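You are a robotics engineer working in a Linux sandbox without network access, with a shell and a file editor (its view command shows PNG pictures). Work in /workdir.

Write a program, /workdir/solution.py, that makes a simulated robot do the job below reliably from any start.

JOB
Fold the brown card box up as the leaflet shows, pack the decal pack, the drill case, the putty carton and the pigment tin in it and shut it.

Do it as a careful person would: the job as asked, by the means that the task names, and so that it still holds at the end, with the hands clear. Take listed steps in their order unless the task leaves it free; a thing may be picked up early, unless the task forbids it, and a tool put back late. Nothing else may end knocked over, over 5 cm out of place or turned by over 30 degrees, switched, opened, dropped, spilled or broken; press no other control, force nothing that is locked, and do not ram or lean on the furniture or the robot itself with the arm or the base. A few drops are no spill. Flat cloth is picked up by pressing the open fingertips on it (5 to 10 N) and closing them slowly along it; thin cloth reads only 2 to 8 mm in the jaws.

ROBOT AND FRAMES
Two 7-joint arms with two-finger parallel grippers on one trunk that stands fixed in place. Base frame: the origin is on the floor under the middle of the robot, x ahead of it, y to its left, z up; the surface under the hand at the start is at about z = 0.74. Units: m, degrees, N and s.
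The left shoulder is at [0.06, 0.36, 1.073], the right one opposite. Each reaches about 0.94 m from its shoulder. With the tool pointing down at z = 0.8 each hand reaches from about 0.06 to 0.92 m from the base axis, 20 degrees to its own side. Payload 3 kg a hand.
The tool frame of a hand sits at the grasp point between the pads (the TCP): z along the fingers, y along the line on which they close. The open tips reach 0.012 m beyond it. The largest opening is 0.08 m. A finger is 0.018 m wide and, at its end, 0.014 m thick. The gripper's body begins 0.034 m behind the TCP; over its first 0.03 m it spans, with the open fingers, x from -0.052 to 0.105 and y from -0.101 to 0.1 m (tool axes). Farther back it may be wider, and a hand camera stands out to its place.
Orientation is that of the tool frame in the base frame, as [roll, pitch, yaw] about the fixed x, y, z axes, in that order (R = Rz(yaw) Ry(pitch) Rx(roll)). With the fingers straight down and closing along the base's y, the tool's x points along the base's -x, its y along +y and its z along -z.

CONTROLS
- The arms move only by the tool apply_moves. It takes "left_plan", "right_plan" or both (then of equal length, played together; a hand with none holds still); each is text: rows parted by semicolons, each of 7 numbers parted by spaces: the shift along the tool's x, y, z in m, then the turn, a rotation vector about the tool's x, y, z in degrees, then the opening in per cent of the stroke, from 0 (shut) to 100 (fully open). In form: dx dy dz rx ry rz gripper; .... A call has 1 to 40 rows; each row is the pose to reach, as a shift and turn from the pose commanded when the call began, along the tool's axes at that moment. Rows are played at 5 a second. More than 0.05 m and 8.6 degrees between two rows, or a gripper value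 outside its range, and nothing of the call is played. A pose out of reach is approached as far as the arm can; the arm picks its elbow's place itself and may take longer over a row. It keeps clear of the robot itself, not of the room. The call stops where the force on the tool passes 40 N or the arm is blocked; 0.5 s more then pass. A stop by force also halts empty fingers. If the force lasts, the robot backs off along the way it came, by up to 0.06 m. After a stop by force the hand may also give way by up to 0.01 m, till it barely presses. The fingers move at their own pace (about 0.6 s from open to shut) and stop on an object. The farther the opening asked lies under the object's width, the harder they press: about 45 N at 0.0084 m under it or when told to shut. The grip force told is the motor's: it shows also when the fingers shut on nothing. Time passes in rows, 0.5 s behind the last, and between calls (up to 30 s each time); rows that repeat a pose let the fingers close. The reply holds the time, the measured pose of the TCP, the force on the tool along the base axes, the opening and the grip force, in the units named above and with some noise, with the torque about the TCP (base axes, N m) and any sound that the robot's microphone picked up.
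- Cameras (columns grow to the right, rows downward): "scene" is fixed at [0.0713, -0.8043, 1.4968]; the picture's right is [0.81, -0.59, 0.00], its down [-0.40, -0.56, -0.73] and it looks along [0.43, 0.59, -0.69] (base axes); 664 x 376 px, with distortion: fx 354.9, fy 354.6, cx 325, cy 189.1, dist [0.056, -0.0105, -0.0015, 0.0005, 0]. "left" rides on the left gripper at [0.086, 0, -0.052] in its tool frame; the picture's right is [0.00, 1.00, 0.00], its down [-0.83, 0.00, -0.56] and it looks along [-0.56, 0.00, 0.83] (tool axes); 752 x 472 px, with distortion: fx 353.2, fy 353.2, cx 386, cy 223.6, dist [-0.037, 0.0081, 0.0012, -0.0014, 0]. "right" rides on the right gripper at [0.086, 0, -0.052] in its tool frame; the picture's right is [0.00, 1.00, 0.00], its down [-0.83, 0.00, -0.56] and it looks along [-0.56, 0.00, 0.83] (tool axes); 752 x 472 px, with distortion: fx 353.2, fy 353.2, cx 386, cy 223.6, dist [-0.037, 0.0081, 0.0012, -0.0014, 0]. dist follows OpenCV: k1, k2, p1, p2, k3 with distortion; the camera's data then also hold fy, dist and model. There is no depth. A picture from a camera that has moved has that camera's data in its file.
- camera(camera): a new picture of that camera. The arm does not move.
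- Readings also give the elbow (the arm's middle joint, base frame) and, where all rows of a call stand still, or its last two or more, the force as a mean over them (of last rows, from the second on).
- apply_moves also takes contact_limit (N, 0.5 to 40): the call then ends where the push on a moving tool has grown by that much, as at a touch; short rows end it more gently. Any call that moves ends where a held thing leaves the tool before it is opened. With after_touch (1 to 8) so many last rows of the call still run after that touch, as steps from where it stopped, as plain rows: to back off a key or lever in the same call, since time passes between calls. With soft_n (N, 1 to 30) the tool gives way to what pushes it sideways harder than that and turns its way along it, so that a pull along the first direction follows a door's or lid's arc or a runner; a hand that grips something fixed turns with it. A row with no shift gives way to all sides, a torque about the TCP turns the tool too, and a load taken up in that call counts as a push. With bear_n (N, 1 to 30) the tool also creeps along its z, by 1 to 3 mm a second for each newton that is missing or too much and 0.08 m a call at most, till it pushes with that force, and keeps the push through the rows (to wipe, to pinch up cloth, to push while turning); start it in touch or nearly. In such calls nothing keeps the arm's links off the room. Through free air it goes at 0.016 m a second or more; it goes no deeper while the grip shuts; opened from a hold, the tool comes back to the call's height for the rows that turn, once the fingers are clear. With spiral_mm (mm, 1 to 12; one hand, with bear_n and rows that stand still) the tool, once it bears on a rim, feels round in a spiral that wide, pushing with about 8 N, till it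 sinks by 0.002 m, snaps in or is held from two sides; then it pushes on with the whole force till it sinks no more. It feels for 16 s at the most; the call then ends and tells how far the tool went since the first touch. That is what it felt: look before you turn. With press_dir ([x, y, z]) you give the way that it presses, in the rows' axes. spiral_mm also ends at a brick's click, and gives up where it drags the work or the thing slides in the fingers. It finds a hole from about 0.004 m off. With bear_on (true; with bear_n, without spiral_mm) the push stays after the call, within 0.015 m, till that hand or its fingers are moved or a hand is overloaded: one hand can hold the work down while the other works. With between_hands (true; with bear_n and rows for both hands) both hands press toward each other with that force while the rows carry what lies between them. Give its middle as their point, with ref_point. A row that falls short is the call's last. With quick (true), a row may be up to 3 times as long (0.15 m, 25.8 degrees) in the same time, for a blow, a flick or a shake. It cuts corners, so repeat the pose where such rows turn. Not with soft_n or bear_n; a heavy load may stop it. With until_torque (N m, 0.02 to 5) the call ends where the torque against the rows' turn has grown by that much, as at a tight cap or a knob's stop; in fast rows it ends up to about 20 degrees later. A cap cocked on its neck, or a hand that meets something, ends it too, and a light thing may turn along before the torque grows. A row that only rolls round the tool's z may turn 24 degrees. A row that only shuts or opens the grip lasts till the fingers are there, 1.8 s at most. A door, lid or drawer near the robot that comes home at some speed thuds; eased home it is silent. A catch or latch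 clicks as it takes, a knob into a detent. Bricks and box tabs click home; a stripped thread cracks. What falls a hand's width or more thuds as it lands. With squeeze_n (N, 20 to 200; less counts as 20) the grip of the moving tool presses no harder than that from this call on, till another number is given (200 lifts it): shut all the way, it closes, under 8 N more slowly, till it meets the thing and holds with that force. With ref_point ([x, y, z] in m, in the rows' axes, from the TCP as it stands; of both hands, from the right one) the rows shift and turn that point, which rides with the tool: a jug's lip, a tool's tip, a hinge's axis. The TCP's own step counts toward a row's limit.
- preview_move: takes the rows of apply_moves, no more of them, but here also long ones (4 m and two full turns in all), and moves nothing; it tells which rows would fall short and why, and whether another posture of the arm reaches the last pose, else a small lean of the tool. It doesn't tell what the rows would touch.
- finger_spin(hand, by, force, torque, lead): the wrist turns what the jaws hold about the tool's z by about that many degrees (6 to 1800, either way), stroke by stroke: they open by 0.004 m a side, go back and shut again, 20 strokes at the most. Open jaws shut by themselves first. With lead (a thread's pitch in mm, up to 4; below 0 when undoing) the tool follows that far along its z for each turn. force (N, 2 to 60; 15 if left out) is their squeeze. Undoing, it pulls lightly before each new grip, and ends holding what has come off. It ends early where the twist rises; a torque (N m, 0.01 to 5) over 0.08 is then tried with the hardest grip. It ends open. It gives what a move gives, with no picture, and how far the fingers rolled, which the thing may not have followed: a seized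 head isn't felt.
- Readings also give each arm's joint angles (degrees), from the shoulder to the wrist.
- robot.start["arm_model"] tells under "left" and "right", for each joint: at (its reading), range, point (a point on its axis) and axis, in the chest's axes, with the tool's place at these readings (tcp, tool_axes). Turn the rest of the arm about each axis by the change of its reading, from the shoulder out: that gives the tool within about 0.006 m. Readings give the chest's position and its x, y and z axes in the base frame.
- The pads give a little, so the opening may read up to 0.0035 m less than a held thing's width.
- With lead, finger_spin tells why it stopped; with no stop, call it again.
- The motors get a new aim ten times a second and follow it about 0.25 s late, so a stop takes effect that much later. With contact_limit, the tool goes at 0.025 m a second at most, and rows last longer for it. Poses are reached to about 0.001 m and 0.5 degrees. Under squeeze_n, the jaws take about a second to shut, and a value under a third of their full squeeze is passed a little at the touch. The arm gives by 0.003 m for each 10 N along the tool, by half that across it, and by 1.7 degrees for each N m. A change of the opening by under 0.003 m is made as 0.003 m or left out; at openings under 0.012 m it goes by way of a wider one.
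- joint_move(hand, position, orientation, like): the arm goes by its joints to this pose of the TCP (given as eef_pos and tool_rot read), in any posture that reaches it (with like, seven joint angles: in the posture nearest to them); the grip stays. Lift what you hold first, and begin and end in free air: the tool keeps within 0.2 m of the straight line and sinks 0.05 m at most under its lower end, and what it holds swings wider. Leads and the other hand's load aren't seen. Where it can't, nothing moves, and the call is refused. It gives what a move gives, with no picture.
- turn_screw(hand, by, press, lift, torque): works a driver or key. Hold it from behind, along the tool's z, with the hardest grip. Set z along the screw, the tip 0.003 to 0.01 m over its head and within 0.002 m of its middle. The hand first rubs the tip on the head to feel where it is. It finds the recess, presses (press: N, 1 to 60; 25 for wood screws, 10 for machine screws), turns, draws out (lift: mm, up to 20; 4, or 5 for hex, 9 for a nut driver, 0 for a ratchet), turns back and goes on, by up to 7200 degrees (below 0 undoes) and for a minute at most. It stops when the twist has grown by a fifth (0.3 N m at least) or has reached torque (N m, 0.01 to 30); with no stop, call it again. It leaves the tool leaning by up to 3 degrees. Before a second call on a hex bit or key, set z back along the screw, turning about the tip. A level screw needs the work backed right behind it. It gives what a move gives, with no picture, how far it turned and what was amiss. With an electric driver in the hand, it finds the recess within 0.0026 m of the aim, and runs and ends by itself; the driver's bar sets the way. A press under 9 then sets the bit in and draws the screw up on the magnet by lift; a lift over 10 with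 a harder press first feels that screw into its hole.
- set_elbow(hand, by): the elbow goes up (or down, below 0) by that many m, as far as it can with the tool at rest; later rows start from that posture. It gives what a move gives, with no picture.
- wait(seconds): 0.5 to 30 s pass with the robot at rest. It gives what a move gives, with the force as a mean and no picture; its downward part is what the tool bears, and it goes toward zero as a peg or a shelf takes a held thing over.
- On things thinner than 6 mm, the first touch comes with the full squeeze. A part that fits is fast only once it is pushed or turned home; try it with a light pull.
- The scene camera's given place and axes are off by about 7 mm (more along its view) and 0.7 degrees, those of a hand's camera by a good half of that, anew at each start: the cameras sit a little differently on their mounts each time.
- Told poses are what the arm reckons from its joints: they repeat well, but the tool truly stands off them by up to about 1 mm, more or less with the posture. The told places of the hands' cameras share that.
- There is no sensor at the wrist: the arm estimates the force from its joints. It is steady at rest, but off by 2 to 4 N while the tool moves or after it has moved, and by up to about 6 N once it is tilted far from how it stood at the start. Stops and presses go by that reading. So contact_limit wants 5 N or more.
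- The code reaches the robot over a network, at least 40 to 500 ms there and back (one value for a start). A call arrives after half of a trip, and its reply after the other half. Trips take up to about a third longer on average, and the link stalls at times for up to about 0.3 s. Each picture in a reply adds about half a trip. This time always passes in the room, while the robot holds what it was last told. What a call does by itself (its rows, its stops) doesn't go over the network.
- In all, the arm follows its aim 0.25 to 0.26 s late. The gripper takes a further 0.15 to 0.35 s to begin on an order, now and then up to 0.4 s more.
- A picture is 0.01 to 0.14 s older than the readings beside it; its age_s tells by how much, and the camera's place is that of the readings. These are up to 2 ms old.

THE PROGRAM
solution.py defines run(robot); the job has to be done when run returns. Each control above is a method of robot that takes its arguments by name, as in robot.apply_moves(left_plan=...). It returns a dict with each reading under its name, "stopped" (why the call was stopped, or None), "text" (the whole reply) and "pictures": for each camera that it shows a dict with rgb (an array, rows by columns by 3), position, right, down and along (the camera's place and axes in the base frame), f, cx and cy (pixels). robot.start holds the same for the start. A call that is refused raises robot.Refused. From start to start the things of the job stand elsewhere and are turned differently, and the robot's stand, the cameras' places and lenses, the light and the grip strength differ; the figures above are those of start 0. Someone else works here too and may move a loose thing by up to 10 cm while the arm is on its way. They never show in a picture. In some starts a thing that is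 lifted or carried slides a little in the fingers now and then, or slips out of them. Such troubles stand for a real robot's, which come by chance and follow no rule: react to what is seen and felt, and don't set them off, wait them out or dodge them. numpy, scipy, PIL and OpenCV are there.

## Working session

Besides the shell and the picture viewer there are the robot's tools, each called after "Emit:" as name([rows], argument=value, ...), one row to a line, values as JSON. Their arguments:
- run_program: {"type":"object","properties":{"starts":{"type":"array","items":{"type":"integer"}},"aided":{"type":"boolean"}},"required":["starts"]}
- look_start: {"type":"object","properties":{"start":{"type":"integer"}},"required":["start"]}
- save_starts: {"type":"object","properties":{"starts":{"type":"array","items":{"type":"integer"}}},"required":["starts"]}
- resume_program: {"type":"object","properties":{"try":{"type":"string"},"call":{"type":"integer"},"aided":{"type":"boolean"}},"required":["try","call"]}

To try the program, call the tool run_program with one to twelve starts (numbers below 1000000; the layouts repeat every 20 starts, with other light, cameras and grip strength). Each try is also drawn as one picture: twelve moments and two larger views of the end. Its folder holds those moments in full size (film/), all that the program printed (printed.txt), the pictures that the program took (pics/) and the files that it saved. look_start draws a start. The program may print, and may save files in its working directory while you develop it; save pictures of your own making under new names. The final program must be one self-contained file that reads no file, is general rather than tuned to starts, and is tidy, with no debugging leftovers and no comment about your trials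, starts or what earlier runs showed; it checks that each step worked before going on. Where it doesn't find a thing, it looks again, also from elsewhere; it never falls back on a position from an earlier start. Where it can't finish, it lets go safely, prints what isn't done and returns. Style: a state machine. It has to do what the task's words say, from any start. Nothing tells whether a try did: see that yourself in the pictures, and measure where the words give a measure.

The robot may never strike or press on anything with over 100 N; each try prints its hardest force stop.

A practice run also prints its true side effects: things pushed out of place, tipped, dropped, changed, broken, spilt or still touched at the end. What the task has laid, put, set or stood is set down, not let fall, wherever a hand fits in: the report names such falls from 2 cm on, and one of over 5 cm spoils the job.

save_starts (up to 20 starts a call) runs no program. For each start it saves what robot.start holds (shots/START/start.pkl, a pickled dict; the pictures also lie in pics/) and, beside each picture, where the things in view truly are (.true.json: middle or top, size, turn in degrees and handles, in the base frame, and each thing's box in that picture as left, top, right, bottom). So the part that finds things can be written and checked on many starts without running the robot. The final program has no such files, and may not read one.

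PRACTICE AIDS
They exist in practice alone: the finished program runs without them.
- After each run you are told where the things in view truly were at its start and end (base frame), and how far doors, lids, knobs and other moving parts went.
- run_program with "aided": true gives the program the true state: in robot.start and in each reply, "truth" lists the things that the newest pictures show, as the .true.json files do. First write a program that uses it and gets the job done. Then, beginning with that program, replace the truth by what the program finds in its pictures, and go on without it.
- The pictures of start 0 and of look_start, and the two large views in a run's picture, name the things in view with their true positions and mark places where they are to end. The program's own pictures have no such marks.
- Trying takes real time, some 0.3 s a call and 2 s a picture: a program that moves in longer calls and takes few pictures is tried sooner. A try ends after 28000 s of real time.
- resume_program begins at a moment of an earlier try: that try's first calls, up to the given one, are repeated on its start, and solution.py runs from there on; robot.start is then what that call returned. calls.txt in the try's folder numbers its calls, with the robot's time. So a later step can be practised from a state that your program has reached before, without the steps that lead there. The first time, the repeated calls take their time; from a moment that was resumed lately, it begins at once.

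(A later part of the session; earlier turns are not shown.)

```bash
cd /workdir && ls && wc -l src/*.py e20.py mock.py && cat mk.sh && cat src/a_motion.py
```

```text
e1.py
e10.py
e11.py
e12.py
e13.py
e14.py
e15.py
e16.py
e17.py
e2.py
e20.py
e3.py
e4.py
e5.py
e6.py
e7.py
e8.py
e9.py
kin.py
layouts.pkl
lib.py
map.py
mk.sh
mock.py
off.py
old_c_fold.py
pair.py
pics
runs
sheet.py
shots
solution.py
src
start0
t1.py
t2.py
t3.py
t4.py
t5.py
v
vis.py
  164 src/a_motion.py
  191 src/b_view.py
  289 src/c_fold.py
   47 src/d_job.py
   64 src/dev.py
  111 e20.py
   50 mock.py
  916 total
#!/bin/sh
cat src/[a-d]_*.py src/dev.py $1 > solution.py
import re
from itertools import product

import cv2
import numpy as np
from scipy.ndimage import distance_transform_edt, gaussian_filter1d, map_coordinates
from scipy.spatial.transform import Rotation
from scipy.stats import theilslopes

HANDS = ("left", "right")
TABLE = 740.0                   # all lengths are in mm, all angles in degrees


class Trouble(Exception):
    """A step did not work."""


def unit(v):
    v = np.asarray(v, float)
    return v / np.linalg.norm(v)


def cos(a):
    return np.cos(np.radians(a))


def sin(a):
    return np.sin(np.radians(a))


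def turn(vector):
    """The rotation matrix of a rotation vector."""
    return Rotation.from_rotvec(np.asarray(vector, float), degrees=True).as_matrix()


def turn_of(matrix):
    return Rotation.from_matrix(matrix).as_rotvec(degrees=True)


def wrap(angle, period=360.0):
    return (angle + period / 2) % period - period / 2


class Way:
    """A pose of the TCP to pass, with the opening, the length of the rows to it and a pause."""

    def __init__(self, point, axes, gap=None, step=45.0, rest=0):
        self.point, self.axes, self.gap, self.step, self.rest = point, axes, gap, step, rest


class Frame:
    """A place and a heading on the table top."""

    def __init__(self, x, y, yaw):
        self.x, self.y, self.yaw = x, y, yaw
        self.origin = np.array([x, y, TABLE])
        self.axes = turn((0, 0, yaw))

    def to_base(self, points):
        return self.origin + np.asarray(points, float) @ self.axes.T

    def from_base(self, points):
        return (np.asarray(points, float) - self.origin) @ self.axes

    def way(self, point, camera, lean=(0, 0), off=(0, 0), **how):
        """The way that brings a spot of the fingertips' plane to a point of this frame.

        camera: the side that the hand's camera is on; lean: how far the hand leans toward x and y;
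        off: the spot, from the middle between the tips.
        """
        x = unit((camera[0], camera[1], 0))
        z = np.array([0, 0, -1.0])
        tilt = turn((-lean[1], lean[0], 0))
        tcp = np.asarray(point, float) + tilt @ (-off[0], -off[1], 12)
        return Way(self.to_base(tcp), self.axes @ tilt @ np.stack([x, np.cross(z, x), z], 1), **how)


class Arms:
    """Turns ways into rows and keeps track of the poses commanded."""

    def __init__(self, robot):
        self.robot = robot
        self.reading = robot.start
        self.aim = {hand: self.pose(hand) for hand in HANDS}
        self.asked = {hand: min(80.0, self.gap(hand)) for hand in HANDS}
        self.heard = ""

    def pose(self, hand):
        angles = self.reading[hand + "_tool_rot"]
        return (1000 * np.array(self.reading[hand + "_eef_pos"]),
                Rotation.from_euler("xyz", angles, degrees=True).as_matrix())

    def tip(self, hand):
        point, axes = self.pose(hand)
        return point + 12 * axes[:, 2]

    def gap(self, hand):
        return 1000 * self.reading[hand + "_finger_gap"]

    def force(self, hand):
        return np.array(self.reading[hand + "_ft_force"])

    def rows(self, hand, ways):
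        point, axes = self.aim[hand]
        gap, rows = self.asked[hand], []
        for way in ways:
            gap = gap if way.gap is None else way.gap
            swing = turn_of(axes.T @ way.axes)
            n = max(1, int(np.ceil(max(np.linalg.norm(way.point - point) / way.step,
                                       np.linalg.norm(swing) / 8.3) - 1e-6)))
            rows += [(point + (way.point - point) * k / n, axes @ turn(swing * k / n), gap)
                     for k in range(1, n + 1)]
            rows += rows[-1:] * way.rest
            point, axes = way.point, way.axes
        return rows

    def plan(self, hand, rows):
        point, axes = self.aim[hand]
        return ";".join("%.5f %.5f %.5f %.3f %.3f %.3f %.1f"
                        % (*(axes.T @ (p - point) / 1000), *turn_of(axes.T @ r), gap / 0.8)
                        for p, r, gap in rows)

    def move(self, left=(), right=(), carrying=False, **options):
        """Plays the ways of one hand or of both; raises Trouble where they are cut short.

        Card that slides out from between the fingers also ends a call; the rest is then played.
        """
        rows = {hand: self.rows(hand, ways) for hand, ways in zip(HANDS, (left, right)) if ways}
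        self.heard = ""
        while any(rows.values()):
            count = min(40, max(map(len, rows.values())))
            part = {hand: (rows[hand] + (rows[hand][-1:] or [self.at(hand)]) * count)[:count] for hand in rows}
            self.reading = self.robot.apply_moves(
                **{hand + "_plan": self.plan(hand, part[hand]) for hand in part}, **options)
            self.heard += self.reading["text"]
            stop = self.reading["stopped"] or ("out of reach" in self.reading["text"] and "out of reach")
            if stop:
                row = re.search(r"row (\d+).*left the tool", stop)
                done = min(count, int(row.group(1))) if row else count
                rest = {hand: self.at(hand) for hand in HANDS} | {hand: part[hand][done - 1] for hand in part}
                self.asked = {hand: rest[hand][2] for hand in HANDS}
                self.settle(*HANDS)
                if carrying or not row:
                    raise Trouble("a move ended early (%s)" % stop.split(";")[0])
                rows = {hand: self.rows(hand, [Way(*rest[hand], step=4)]) + rows.get(hand, [])[done:] for hand in HANDS}
                continue
            for hand in part:
                self.aim[hand], self.asked[hand] = part[hand][-1][:2], part[hand][-1][2]
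                rows[hand] = rows[hand][count:]

    def at(self, hand):
        return (*self.aim[hand], self.asked[hand])

    def settle(self, *hands):
        """Takes the measured poses of free hands as the commanded ones."""
        for hand in hands:
            self.aim[hand] = self.pose(hand)

    def shifted(self, hand, by, **how):
        point, axes = self.aim[hand]
        return Way(point + np.asarray(by, float), axes, **how)

    def wait(self, seconds):
        self.reading = self.robot.wait(seconds=seconds)
```

```bash
cd /workdir && cat src/b_view.py
```

```text
MOUNT_ERROR = np.array([3, 3, 5, 0.35, 0.35, 0.35])


class View:
    """A picture with the camera that took it. fix is the mount's error: a shift and a turn in the camera's axes."""

    def __init__(self, picture, hand, pose, gap, fixes):
        self.picture, self.hand, self.fixes = picture, hand, fixes
        self.rgb = picture["rgb"].astype(np.float32)
        self.shade = np.log(self.rgb.mean(2) + 6)
        self.told = 1000 * np.array(picture["position"]), np.stack([picture[k] for k in ("right", "down", "along")], 1)
        self.open = np.ones(self.shade.shape, np.uint8)
        for side in (-1, 1):
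            for near, far in ((((-10, 10), (-2, 16), (13, -10)), ()), (((-11, 11), (3, 26), (-10,)), ((-12, 12), (3, 32), (-34,)))):
                corners = [(x, side * (gap / 2 + y), z) for part in (near, far) if part for x, y, z in product(*part)]
                outline = self.pixels(pose[0] + np.array(corners) @ pose[1].T, np.zeros(6))
                cv2.fillConvexPoly(self.open, cv2.convexHull(np.int32(outline[np.isfinite(outline[:, 0])])), 0)
        self.open = cv2.erode(self.open, np.ones((25, 25), np.uint8), borderValue=1)

    @property
    def eye(self):
        return self.told[0] + self.told[1] @ self.fixes[self.hand][:3]

    def pixels(self, points, fix=None):
        fix = self.fixes[self.hand] if fix is None else fix
        p = ((points - self.told[0]) @ self.told[1] - fix[:3]) @ turn(fix[3:])
        depth = np.where(p[..., 2] > 1, p[..., 2], np.nan)
        a, b = p[..., 0] / depth, p[..., 1] / depth
        k1, k2, p1, p2, k3 = self.picture.get("dist", np.zeros(5))
        r = np.where(a * a + b * b < 3, a * a + b * b, np.nan)
        scale = 1 + r * (k1 + r * (k2 + r * k3))
        return np.stack([self.picture["cx"] + self.picture["f"] * (a * scale + 2 * p1 * a * b + p2 * (r + 2 * a * a)),
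                         self.picture["cy"] + self.picture.get("fy", self.picture["f"])
                         * (b * scale + 2 * p2 * a * b + p1 * (r + 2 * b * b))], -1)

    def read(self, image, pixels):
        """The image's values at these pixels, and which of them the picture shows."""
        flat = np.nan_to_num(pixels, nan=-9).astype(np.float32).reshape(-1, pixels.shape[-2], 2)
        values = cv2.remap(image, flat, None, cv2.INTER_LINEAR, borderMode=cv2.BORDER_REPLICATE)
        shown = cv2.remap(self.open, flat, None, cv2.INTER_NEAREST) > 0
        return values.reshape(pixels.shape[:-1] + image.shape[2:]), shown.reshape(pixels.shape[:-1])

    def plan(self, image, grid, height):
        """The image laid on a level plane, at the (x, y) of a grid."""
        return self.read(image, self.pixels(np.dstack([grid, np.full(grid.shape[:2], TABLE + height)])))

    def warmth(self):
        """How far each pixel's colour lies toward that of wood and card; grey is near zero."""
        red, _, blue = cv2.split(cv2.GaussianBlur(self.rgb, (0, 0), 1.2))
        return np.log((red + 4) / (blue + 4))


def grid_of(xs, ys):
    return np.dstack(np.meshgrid(xs, ys, indexing="ij")).astype(float)


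# The creases that show on the flat blank: the axis that each runs along, its place on the other one, its two ends.
CREASES = [(0, -71.5, -28, 28), (0, 71.5, -84, 84), (0, 125, -80, 80), (0, 257, -78, 78), (0, -124.8, -80, 80)] + [
    crease for side in (-1, 1) for crease in ((1, side * 91.5, -62, 62), (1, side * 87, 142, 246),
                                              (0, -68.3, side * 119 - 19, side * 119 + 19),
                                              (0, 68.3, side * 119 - 19, side * 119 + 19))]


def find_blank(views, around=(520, -170), reach=(440, 520), cell=2.5):
    """Searches the table for the blank's pattern of creases. Gives its frame and how well the pattern showed."""
    grid = grid_of(*(c + np.arange(-r, r + 1, cell) for c, r in zip(around, reach)))
    bends, weight = np.zeros((3,) + grid.shape[:2], np.float32), np.zeros(grid.shape[:2], np.float32)
    for view in views:
        shade, shown = view.plan(view.shade, grid, 3)
        shown = cv2.erode(np.uint8(shown & (view.plan(view.warmth(), grid, 3)[0] > 0.22)), np.ones((5, 5), np.uint8))
        shade = cv2.GaussianBlur(shade, (0, 0), 3.0 / cell)
        for bend, (rows, columns) in zip(bends, ((2, 0), (1, 1), (0, 2))):
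            bend += shown * cv2.Sobel(shade, cv2.CV_32F, columns, rows) / 4
        weight += shown
    bends /= np.maximum(weight, 1)
    best = (0, None)
    for yaw in np.arange(0, 180, 1.5):
        c, s = cos(yaw), sin(yaw)
        across = (s * s * bends[0] - 2 * s * c * bends[1] + c * c * bends[2],
                  c * c * bends[0] + 2 * s * c * bends[1] + s * s * bends[2])
        pieces = [np.clip(sum(moved(bend, np.array(way) * k) for k in range(-3, 4)) / 7 / 0.008, -1, 1)
                  for bend, way in zip(across, ((c, s), (-s, c)))]
        for flip in (1, -1):
            score = np.zeros_like(weight)
            for axis, place, first, last in CREASES:
                for along in np.arange(first + 9, last - 8, 18):
                    x, y = (along, place) if axis == 0 else (place, along)
                    add_moved(score, pieces[axis], flip * np.array([c * x - s * y, s * x + c * y]) / cell)
            spot = np.unravel_index(score.argmax(), score.shape)
            if score[spot] > best[0]:
                best = score[spot], Frame(*grid[spot], yaw + (0 if flip > 0 else 180))
    return best[1], best[0] / sum(len(np.arange(first + 9, last - 8, 18)) for _, _, first, last in CREASES)


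def moved(image, by):
    return cv2.warpAffine(image, np.float32([[1, 0, -by[1]], [0, 1, -by[0]]]), image.shape[::-1])


def add_moved(total, image, by):
    (i, j), (n, m) = np.int32(np.round(by)), image.shape
    total[max(0, -i):n - max(0, i), max(0, -j):m - max(0, j)] += image[max(0, i):n - max(0, -i), max(0, j):m - max(0, -j)]


def crease_marks(view, box, reach, creases=CREASES):
    """Finds the dark middle of each short piece of crease. Gives its places in the box, pixels and weighted normals."""
    middles, alongs = [], []
    for axis, place, first, last in creases:
        for along in np.linspace(first + 9, last - 9, max(1, int((last - first) / 18))):
            middles.append((along, place, 3) if axis == 0 else (place, along, 3))
            alongs.append((1 - axis, axis, 0))
    middles, alongs = np.array(middles, float), np.array(alongs, float)
    normals = alongs[:, [1, 0, 2]]
    offsets = np.arange(-reach - 10, reach + 10.1, 0.5)
    spots = (middles[:, None, None] + alongs[:, None, None] * np.linspace(-8, 8, 13)[:, None, None]
             + normals[:, None, None] * offsets[:, None])
    shade, shown = view.read(view.shade, view.pixels(box.to_base(spots)))
    darkness = gaussian_filter1d(shade.mean(1), 6, order=2)[:, 20:-20] * 36
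    peak = np.clip(darkness.argmax(1), 1, darkness.shape[1] - 2)
    before, top, after = (darkness[np.arange(len(peak)), peak + k] for k in (-1, 0, 1))
    good = shown.all((1, 2)) & (top > 0.007) & (top < 0.06) & (top > before) & (top > after)
    off = offsets[20 + peak] + 0.25 * (after - before) / np.maximum(2 * top - before - after, 1e-9)
    return marks(view, box, middles[good], alongs[good], normals[good], off[good])


def marks(view, box, middles, alongs, normals, offsets):
    """Edges seen offsets beside their middles, as (middles, pixels, normals in the picture in mm per pixel)."""
    seen = middles + normals * offsets[:, None]
    pixels = view.pixels(box.to_base(seen))
    run = view.pixels(box.to_base(seen + alongs)) - pixels
    run /= np.linalg.norm(run, axis=1, keepdims=True)
    size = np.linalg.norm(box.to_base(seen) - view.eye, axis=1, keepdims=True) / view.picture["f"]
    return middles, pixels, run[:, ::-1] * (1, -1) * size


def fit(groups, mounts=()):
    """The frames that best suit the marks; a group is a frame and [(view, marks)] taken while the box lay still.

    The errors of the cameras' mounts that are named are fitted along. Gives the frames and the last group's misses.
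    """
    fixes, count = groups[0][1][0][0].fixes, 3 * len(groups)

    def misses(values):
        trial = fixes | dict(zip(mounts, values[count:].reshape(-1, 6)))
        return [np.concatenate([((view.pixels(Frame(*pose).to_base(places), trial[view.hand]) - pixels) * normals).sum(1)
                                for view, (places, pixels, normals) in found])
                for pose, (_, found) in zip(values[:count].reshape(-1, 3), groups)]

    values = np.concatenate([(box.x, box.y, box.yaw) for box, _ in groups] + [fixes[hand] for hand in mounts])
    trust = np.r_[np.zeros(count), np.tile(MOUNT_ERROR, len(mounts)) ** -2.0]
    for tolerance in (8, 4, 2, 1, 1, 1):
        miss = np.nan_to_num(np.concatenate(misses(values)))
        slopes = np.nan_to_num(np.stack([(np.concatenate(misses(values + step)) - miss) / 0.01
                                         for step in 0.01 * np.eye(len(values))], 1))
        weighted = slopes.T / (1 + (miss / tolerance) ** 2)
        values = values - np.linalg.solve(weighted @ slopes + np.diag(trust + 1e-3), weighted @ miss + trust * values)
    fixes.update(zip(mounts, values[count:].reshape(-1, 6)))
    return [Frame(*pose) for pose in values[:count].reshape(-1, 3)], np.abs(misses(values)[-1])


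class Table:
    """What is known of the table top: its near edge and how far each spot is from anything that stands on it."""

    CORNER, CELL = np.array([120.0, -900.0]), 5.0

    def __init__(self, views, box):
        grid = grid_of(np.arange(self.CORNER[0], 1100, self.CELL), np.arange(self.CORNER[1], 600, self.CELL))
        card = box.to_base([(x, y, 3) for x in range(-80, 81, 20) for y in range(-160, 241, 20)])[None]
        bare, known = np.zeros(grid.shape[:2], bool), np.zeros(grid.shape[:2], bool)
        samples = [view.read(view.warmth(), view.pixels(card)) for view in views]
        for view in views:
            level = np.percentile(np.concatenate([values[shown] for other, (values, shown) in zip(views, samples)
                                                  if other.hand == view.hand] + [[0.5]]), 25)
            warm, shown = view.plan(view.warmth(), grid, 0)
            bare |= cv2.morphologyEx(np.uint8(shown & (warm > level - 0.11)), cv2.MORPH_OPEN, np.ones((5, 5))) > 0
            known |= shown
        columns = np.flatnonzero((np.abs(grid[0, :, 1] - box.y) < 420) & bare.any(0))
        self.slope, self.edge = theilslopes(grid[bare[:, columns].argmax(0), columns, 0], grid[0, columns, 1],
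                                            method="joint")[:2]
        taken = known & ~bare & (self.inside(grid) > 25)
        taken = cv2.morphologyEx(np.uint8(taken), cv2.MORPH_OPEN, np.ones((3, 3)))
        taken = cv2.morphologyEx(taken, cv2.MORPH_CLOSE, cv2.getStructuringElement(cv2.MORPH_ELLIPSE, (17, 17)))
        self.room = self.CELL * (distance_transform_edt(1 - taken) - distance_transform_edt(taken))

    def inside(self, points):
        """How far points lie behind the near edge."""
        return points[..., 0] - self.edge - self.slope * points[..., 1]

    def clearance(self, points):
        cells = np.moveaxis((points[..., :2] - self.CORNER) / self.CELL, -1, 0)
        return map_coordinates(self.room, cells, order=1, mode="nearest")
```

```bash
cd /workdir && cat src/c_fold.py
```

```text
OUTWARD = {"left": -1, "right": 1}      # each hand's side of the box, along the box's y
HOLD_AT = {"left": -145, "right": 160}  # where each hand holds the flat card down
PAD = -0.6                              # height of a pad's lower edge when it takes a flat panel's edge


class Folder:
    """The hand movements that fold the card. All places are in the frame of the box."""

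    def __init__(self, arms):
        self.arms = arms
        self.move = arms.move
        self.box = None

    # Holding and sliding the flat card

    def hover(self, hand, height=70, **how):
        out = OUTWARD[hand]
        return self.box.way((0, HOLD_AT[hand], height), (0, out), (0, out * 15), (0, out * 9), gap=80, **how)

    def press(self, hand, at, force):
        """Sets both open fingertips on the card and bears on it; at gives the way for a height."""
        idle, height = self.arms.force(hand)[2], 3 - 0.38 * force
        self.move(**{hand: [at(22), at(6, step=8), at(2, step=1.4), at(height, step=3)]})
        for _ in range(3):
            missing = force - (self.arms.force(hand)[2] - idle)
            if abs(missing) < 4:
                return height
            height -= np.clip(0.38 * missing, -4, 3)
            self.move(**{hand: [at(height, step=1.5)]})
        raise Trouble("the %s hand does not bear on the card" % hand)

    def hold(self, hand):
        self.press(hand, lambda height, **how: self.hover(hand, height, **how), 24)

    def let_go(self, hand, height=70):
        rise = height - self.box.from_base(self.arms.aim[hand][0])[2] + 12
        return [self.arms.shifted(hand, (0, 0, 16), step=8), self.arms.shifted(hand, (0, 0, max(rise, 16)))]

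    @staticmethod
    def on_blank(frame, side, height, **how):
        """The right hand's way upright over the blank's middle, its camera toward side (degrees in the blank)."""
        return frame.way((*MIDDLE, height), (cos(side), sin(side)), gap=80, **how)

    def slide(self, path, side):
        """Drags the blank through these frames under the right hand's fingertips."""
        height = self.press("right", lambda height, **how: self.on_blank(self.box, side, height, **how), 12)
        self.move(right=[self.on_blank(frame, side, height, step=12) for frame in path]
                  + [self.on_blank(path[-1], side, 15, step=6), self.on_blank(path[-1], side, 110)])
        self.box = path[-1]

    # Getting a flat panel up by its edge

    def pad(self, crease, out, camera):
        """A function that gives the way with the outer pad's lower edge at (s, z) from a crease."""
        crease, out = np.array(crease, float), np.array(out, float)
        return lambda s, z, **how: self.box.way((*(crease + s * out), z), camera, 2.2 * out, 40 * out, gap=80, **how)

    def meet_edge(self, hand, at, length, above=70):
        """Pushes the pad against a flat panel's edge and corrects the box's place by where it meets it."""
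        ways = [at(length + 7, above), at(length + 7, 16), at(length + 7, 3, step=7), at(length + 7, PAD, step=1.2),
                at(length - 9, PAD, step=5.5)]
        for _ in range(3):
            self.move(**{hand: ways})
            out = unit(at(1, 0).point - at(0, 0).point)
            shift = (self.arms.pose(hand)[0] - at(length, PAD).point) @ out
            held_back = (self.arms.pose(hand)[0] - self.arms.aim[hand][0]) @ out
            self.box = Frame(*(self.box.origin + shift * out)[:2], self.box.yaw)
            self.note('edge shift %.1f back %.1f' % (shift, held_back))
            if held_back > 3.5:
                return
            ways = [at(length - 9, PAD, step=5)]
        raise Trouble("the pad met no edge")

    @staticmethod
    def loosen(at, length):
        """Lifts a panel by friction till it keeps a bend, lets it go and sets the pad under its edge."""
        return ([at(length * cos(a) - 7.5, PAD + length * sin(a)) for a in (3, 7, 12, 18, 24, 29)]
                + [at(length + 5, length * sin(29)), at(length + 5, 4, step=12), at(length + 4, 1.2, step=1.5),
                   at(length - 7.5, 1.2, step=6)])

    @staticmethod
    def swing(at, length, angle):
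        """The way of a pad that has pushed a panel up to this angle."""
        inner = length - 14
        if angle <= 90:
            height = max(1.2, min(length * sin(angle) - 5, inner + 1.5))
            return at(length * cos(angle) + 1.5 * sin(angle) - np.interp(angle, (25, 60), (7.5, 3)), height)
        return at(inner * cos(angle) - 1.5 * sin(angle), max(7.5, 1.5 + inner * sin(angle) + 2.5 * cos(angle)))

    # The leaflet's steps 2 to 5: the tray

    def side_wall(self, side):
        """Folds a side wall far over, so that it springs back to upright."""
        at = self.pad((side * 91.5, -25), (side, 0), (0, 1))
        self.meet_edge("right", at, 53)
        self.move(right=self.loosen(at, 53)
                  + [self.swing(at, 53, a) for a in (11, 17, 24, 32, 41, 50, 60, 70, 80, 90, 102, 114, 125)]
                  + [at(-29, 30), at(-35, 23), at(-38, 15)])
        self.arms.wait(4.5)
        self.note('held')
        self.move(right=[at(-30, 30), at(-12, 42), at(16, 42), at(16, 80)])

    def ear(self, hand, side):
        """Sweeps an ear round with the inner finger and pinches it toward its side wall."""
        end = OUTWARD[hand]

        def at(x, y, z, gap, lean=0, off=(0, 0), **how):
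            return self.box.way((side * x, end * y, z), (0, end), (side * lean, 0), (side * off[0], end * off[1]),
                                gap=gap, **how)

        corner = (-14, -9)
        ways = [at(110, 114, 80, 0, 20, corner), at(108, 114, 14, 0, 20, corner)]
        ways += [at(93 - 46 * sin(a), 68.3 + 46 * cos(a) + 1.5 * sin(a), z, 0, lean, corner, step=13)
                 for a, z, lean in ((0, 14, 20), (16, 14, 20), (32, 14, 20), (48, 15, 20), (64, 17, 16), (80, 20, 8),
                                    (90, 20, 0))]
        ways += [at(78, 82, 20, 0), at(84, 82, 20, 48, rest=3), at(84, 70, 20, 48, step=6), at(78, 68, 20, 40, rest=1),
                 at(78, 50, 20, 40, step=9), at(78, 42, 20, 40, step=8), at(82, 40, 20, 15), at(87, 40, 20, 15)]
        self.move(**{hand: ways})
        self.arms.wait(3)
        self.note('pinched')
        self.move(**{hand: [at(85, 40, 20, 34), at(79, 40, 20, 34, rest=1), at(79, 40, 80, 34, step=20)]})

    def front(self, s, z, gap, lean=0, off=0, **how):
        """The left hand's way with a spot of its fingertips s outside the front crease; lean and off count outward."""
        return self.box.way((0, -71.5 - s, z), (1, 0), (0, -lean), (0, -off), gap=gap, **how)

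    def front_wall(self):
        """Lifts the inner wall, grips it, swings the front wall up by it and rolls it over once."""
        at, way = self.pad((0, -71.5), (0, -1), (1, 0)), self.front
        self.meet_edge("left", at, 110.5, above=90)
        self.move(left=[at(*p) for p in ((101.7, 3), (101, 9), (99.7, 17), (97, 26), (92.5, 36))]
                  + [at(115, 34, step=15), at(115, 4, step=15), at(114, 1.2, step=1.5), at(103, 1.2, step=6)]
                  + [at(*p) for p in ((101.5, 8), (99, 18), (95, 29), (88.5, 41), (80, 53), (68, 62), (56, 64))]
                  + [at(57, 45, step=10), at(61, 21, step=10)]
                  + [way(63, 20, gap, 0, gap / 2) for gap in (64, 48, 32, 16)] + [way(55.5, 19, 0, rest=3)])
        self.note('gripped')
        if not 1.0 < self.arms.gap("left") < 6:
            raise Trouble("the inner wall is not in the fingers")
        arc = [way(56.5 * cos(a + 6) - 10.5 * sin(a / 2), 1.5 + 56.5 * sin(a + 6) + 10.5 * cos(a / 2), 0, -a / 2)
               for a in (8, 18, 30, 42, 54, 64)]
        self.move(left=arc)
        self.move(left=[Way(arc[-1].point, arc[-1].axes, 50, rest=2), way(10, 72, 50, 0, 25)]
                  + [way(s, z, 50, 0, 25, step=step) for s, z, step in
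                     ((-5, 76, 10), (-19, 73, 10), (-26, 65, 8), (-28, 55, 8), (-27, 48, 8))])
        self.arms.wait(2.5)
        self.note('rolled')
        self.move(left=[way(s, z, 50, 0, 25, step=15) for s, z in ((-25, 70), (-10, 95), (40, 115))])

    def inner_wall(self):
        """Rolls the inner wall down inside, pinches it to the front wall and presses its tabs home."""
        way = self.front
        self.move(left=[way(72, 115, 46), way(72, 84, 46)]
                  + [way(s, z, 46, step=14) for s, z in ((38, 85), (13, 79), (-4, 68))]
                  + [way(-11, 56, 46, step=8), way(-16, 44, 52, step=7), way(-16, 32, 54, step=7),
                     way(-14, 22, 50, step=5), way(-10, 14, 42, step=5, rest=2)])
        self.note('down')
        self.move(left=[way(-10, 14, 0), way(-6, 14, 0, step=2), way(-3.6, 14, 0, rest=3)], squeeze_n=200)
        self.note('shut')
        clicks = self.arms.heard.count("click")
        self.move(left=[way(-3.6, 14, 0, rest=4), way(-3.6, 10, 0, step=1)], squeeze_n=20)
        for height in (7, 5.5, 4, 2.5):
            clicks += self.arms.heard.count("click")
            self.note('more')
            if clicks >= 2 or self.arms.force("left")[2] > 31:
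                break
            self.move(left=[way(-3.6, height, 0, step=1)])
        self.move(left=[way(-3.6, 12, 0, step=3), way(-3.6, 12, 30, rest=3), way(-3.6, 90, 30)])
        return clicks

    # Steps 6 and 7: the lid

    def tray(self, pitch=0, **how):
        """The left hand's way that holds the front wall, the tray tipped forward on its front edge."""
        return self.front(1.5 - 5.1 * cos(pitch) + 36 * sin(pitch), 5.1 * sin(pitch) + 36 * cos(pitch), 0, pitch, **how)

    def grip_tray(self):
        self.move(left=[self.front(-3.6, 90, 36), self.front(-3.6, 36, 36, step=20), self.tray(rest=1)], squeeze_n=60)
        self.note('tray')
        if not 6 < self.arms.gap("left") < 13:
            raise Trouble("the front wall is not in the fingers")

    def lid_panel(self, crease, out, camera, flat):
        """Folds a wing or the flap: the outer finger gets under it, then the inner one holds the lid down.

        flat: it is pressed flat and so stays upright; else it keeps the spring that holds the lid shut.
        """
        crease, out = np.array(crease, float), np.array(out, float)

        def at(gap, lean, z=-3 if flat else 4.5, **how):
            return self.box.way((*(crease - 60 * out), z), camera, -lean * out, -(gap / 2 + 14) * out, gap=gap, **how)

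        def hook(s, z, lean=20, **how):
            return self.box.way((*(crease + s * out), z), camera, lean * out, 40 * out, gap=80, **how)

        def top(s, z, lean, **how):
            return self.box.way((*(crease + s * out), z), camera, -lean * out, 13 * out, gap=26, **how)

        self.move(left=[self.tray(8, step=2)], right=[hook(50, 100), hook(50, 25), hook(50, 7, step=7), hook(29, 7, step=8)])
        self.move(left=[self.tray(0, step=1.2)], right=[hook(31, 5.5, 14), hook(33, 4, 7), hook(34, 3, 1), at(80, 1, step=3)])
        over = [at(gap, np.interp(gap, (26, 34, 42, 50, 60, 72), (22, 23, 20, 14, 7, 2))) for gap in np.linspace(76.4, 26, 15)]
        if flat:
            self.move(right=over + [top(-22, 15, 14), top(-24, 12, 7), top(-28, 1, 2, step=3)])
            self.arms.wait(3)
            self.note('held')
            self.move(right=[top(-26, 20, 2, step=7), top(-20, 70, 0, step=14)])
        else:
            self.move(right=over[:9] + [at(44, 18.5, rest=2)])
            self.note('held')
            self.move(right=[at(54, 11), at(66, 5), at(78, 2, rest=1), at(78, 0, 70, step=16)])

    def wing(self, side):
        self.lid_panel((side * 87, 215), (side, 0), (0, 1), flat=True)

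    def flap(self):
        self.lid_panel((0, 257), (0, 1), (1, 0), flat=False)

    def behind(self, y, z, lean=45, **how):
        """The right hand's way that leans out behind the lid, the lower edge of its fingertips at (y, z)."""
        return self.box.way((0, y, z), (0, 1), (0, lean), (0, -9), gap=30, **how)

    @staticmethod
    def lid_spot(wall, lid, reach, off):
        """The spot reach along the lid and off its middle plane, for the angles of the back wall and the lid."""
        whole = wall + lid
        return (0, 71.5 + 53.5 * cos(wall) + reach * cos(whole) + off * sin(whole),
                1.5 + 53.5 * sin(wall) + reach * sin(whole) - off * cos(whole))

    def back_wall(self):
        """Tips the tray, gets under the lid and pushes the back wall upright."""
        def on_lid(wall, lid, reach):
            spot = self.lid_spot(wall, lid, reach, 1.5 + 9 * abs(sin(wall + lid + 45)))
            return self.box.way(spot, (0, 1), (0, 45), gap=30, step=20)

        self.move(right=[self.behind(300, 120, 20), self.behind(300, 70)])
        self.move(left=[self.tray(20, step=2.5)])
        self.move(right=[self.behind(208, 70, step=25)])
        self.move(left=[self.tray(0, step=2.5)])
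        self.move(right=[on_lid(*pose) for pose in ((31, 19, 100), (42, 28, 100), (52, 36, 100), (60, 30, 65),
                                                    (70, 24, 35), (80, 20, 15), (91, 18, 8))])
        self.arms.wait(3)
        self.note('held')
        self.move(right=[self.behind(y, z, step=20) for y, z in ((110, 62), (150, 65), (230, 90))] + [self.behind(310, 120)])

    def free_tray(self):
        self.move(left=[self.front(-3.6, 36, 36, rest=2), self.front(-3.6, 110, 36)])

    # Step 8: shutting

    def astride(self, wall, lid, reach, lean=45, **how):
        """The right hand's way with its front finger on the lid's outer face and its rear finger behind the back wall."""
        spot = self.lid_spot(wall, lid, reach, 1.5 + 7 * abs(sin(wall + lid + lean)))
        return self.box.way(spot, (1, 0), (0, lean), (0, -47), gap=80, **how)

    def ahead(self, y, z, off=0, **how):
        """The left hand's way that leans out over the front wall, its fingertips at (y, z)."""
        return self.box.way((0, y, z), (0, -1), (0, -38), (0, off), gap=50, **how)

    def on_flap(self, lid, flap, **how):
        _, y, z = self.lid_spot(90, lid, 132, 0)
        whole = 90 + lid + flap
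        return self.ahead(y + 23 * cos(whole) + 1.5 * sin(whole), z + 23 * sin(whole) - 1.5 * cos(whole), 9, **how)

    def shut(self):
        """The right hand brings the lid over and backs the box; the left one steadies it, then tucks the flap in."""
        ahead, astride = self.ahead, self.astride
        self.move(left=[ahead(-80, 110), ahead(-72, 72), ahead(-72, 59, step=5), ahead(-71, 49, step=2)],
                  right=[astride(34, 0, 210), astride(34, 0, 122), astride(38, 0, 122)])
        self.note('steady')
        self.move(right=[astride(*pose, step=20) for pose in ((45, 2, 118), (60, 6, 108), (75, 10, 96), (84, 20, 85),
                                                              (86, 35, 76), (87, 45, 72))])
        self.note('132')
        self.move(left=[ahead(-73, 59, step=4), ahead(-115, 62, step=16), ahead(-130, 150, step=30)])
        self.move(right=[astride(90, 60, 70, step=10)])
        self.note('150')
        self.move(left=[ahead(-76, 145), self.on_flap(60, 55, step=8)] + [self.on_flap(60, a) for a in (66, 77, 88, 98, 106, 112)])
        self.note('bent')
        self.move(left=[self.on_flap(lid, flap) for lid, flap in ((63, 112), (66, 112), (69, 112), (71, 110), (73, 110))],
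                  right=[astride(90, *pose) for pose in ((63, 70.5, 43), (66, 71, 41), (69, 72, 38), (71, 72.5, 36), (73, 73, 35))])
        self.note('lowered')
        self.move(left=[ahead(-73, 68, step=3), ahead(-97, 72, step=10), ahead(-120, 110)])
        self.move(right=[astride(90, *pose, step=4) for pose in ((80, 78, 27), (92.5, 82, 16))])
        self.arms.wait(2)
        self.note('shut')
        self.move(right=[self.arms.shifted("right", (0, 3, 10), step=3), self.arms.shifted("right", (0, 10, 90), step=25)])

    def note(self, tag):
        self.arms.robot.show(tag, self.arms, self.box)
```

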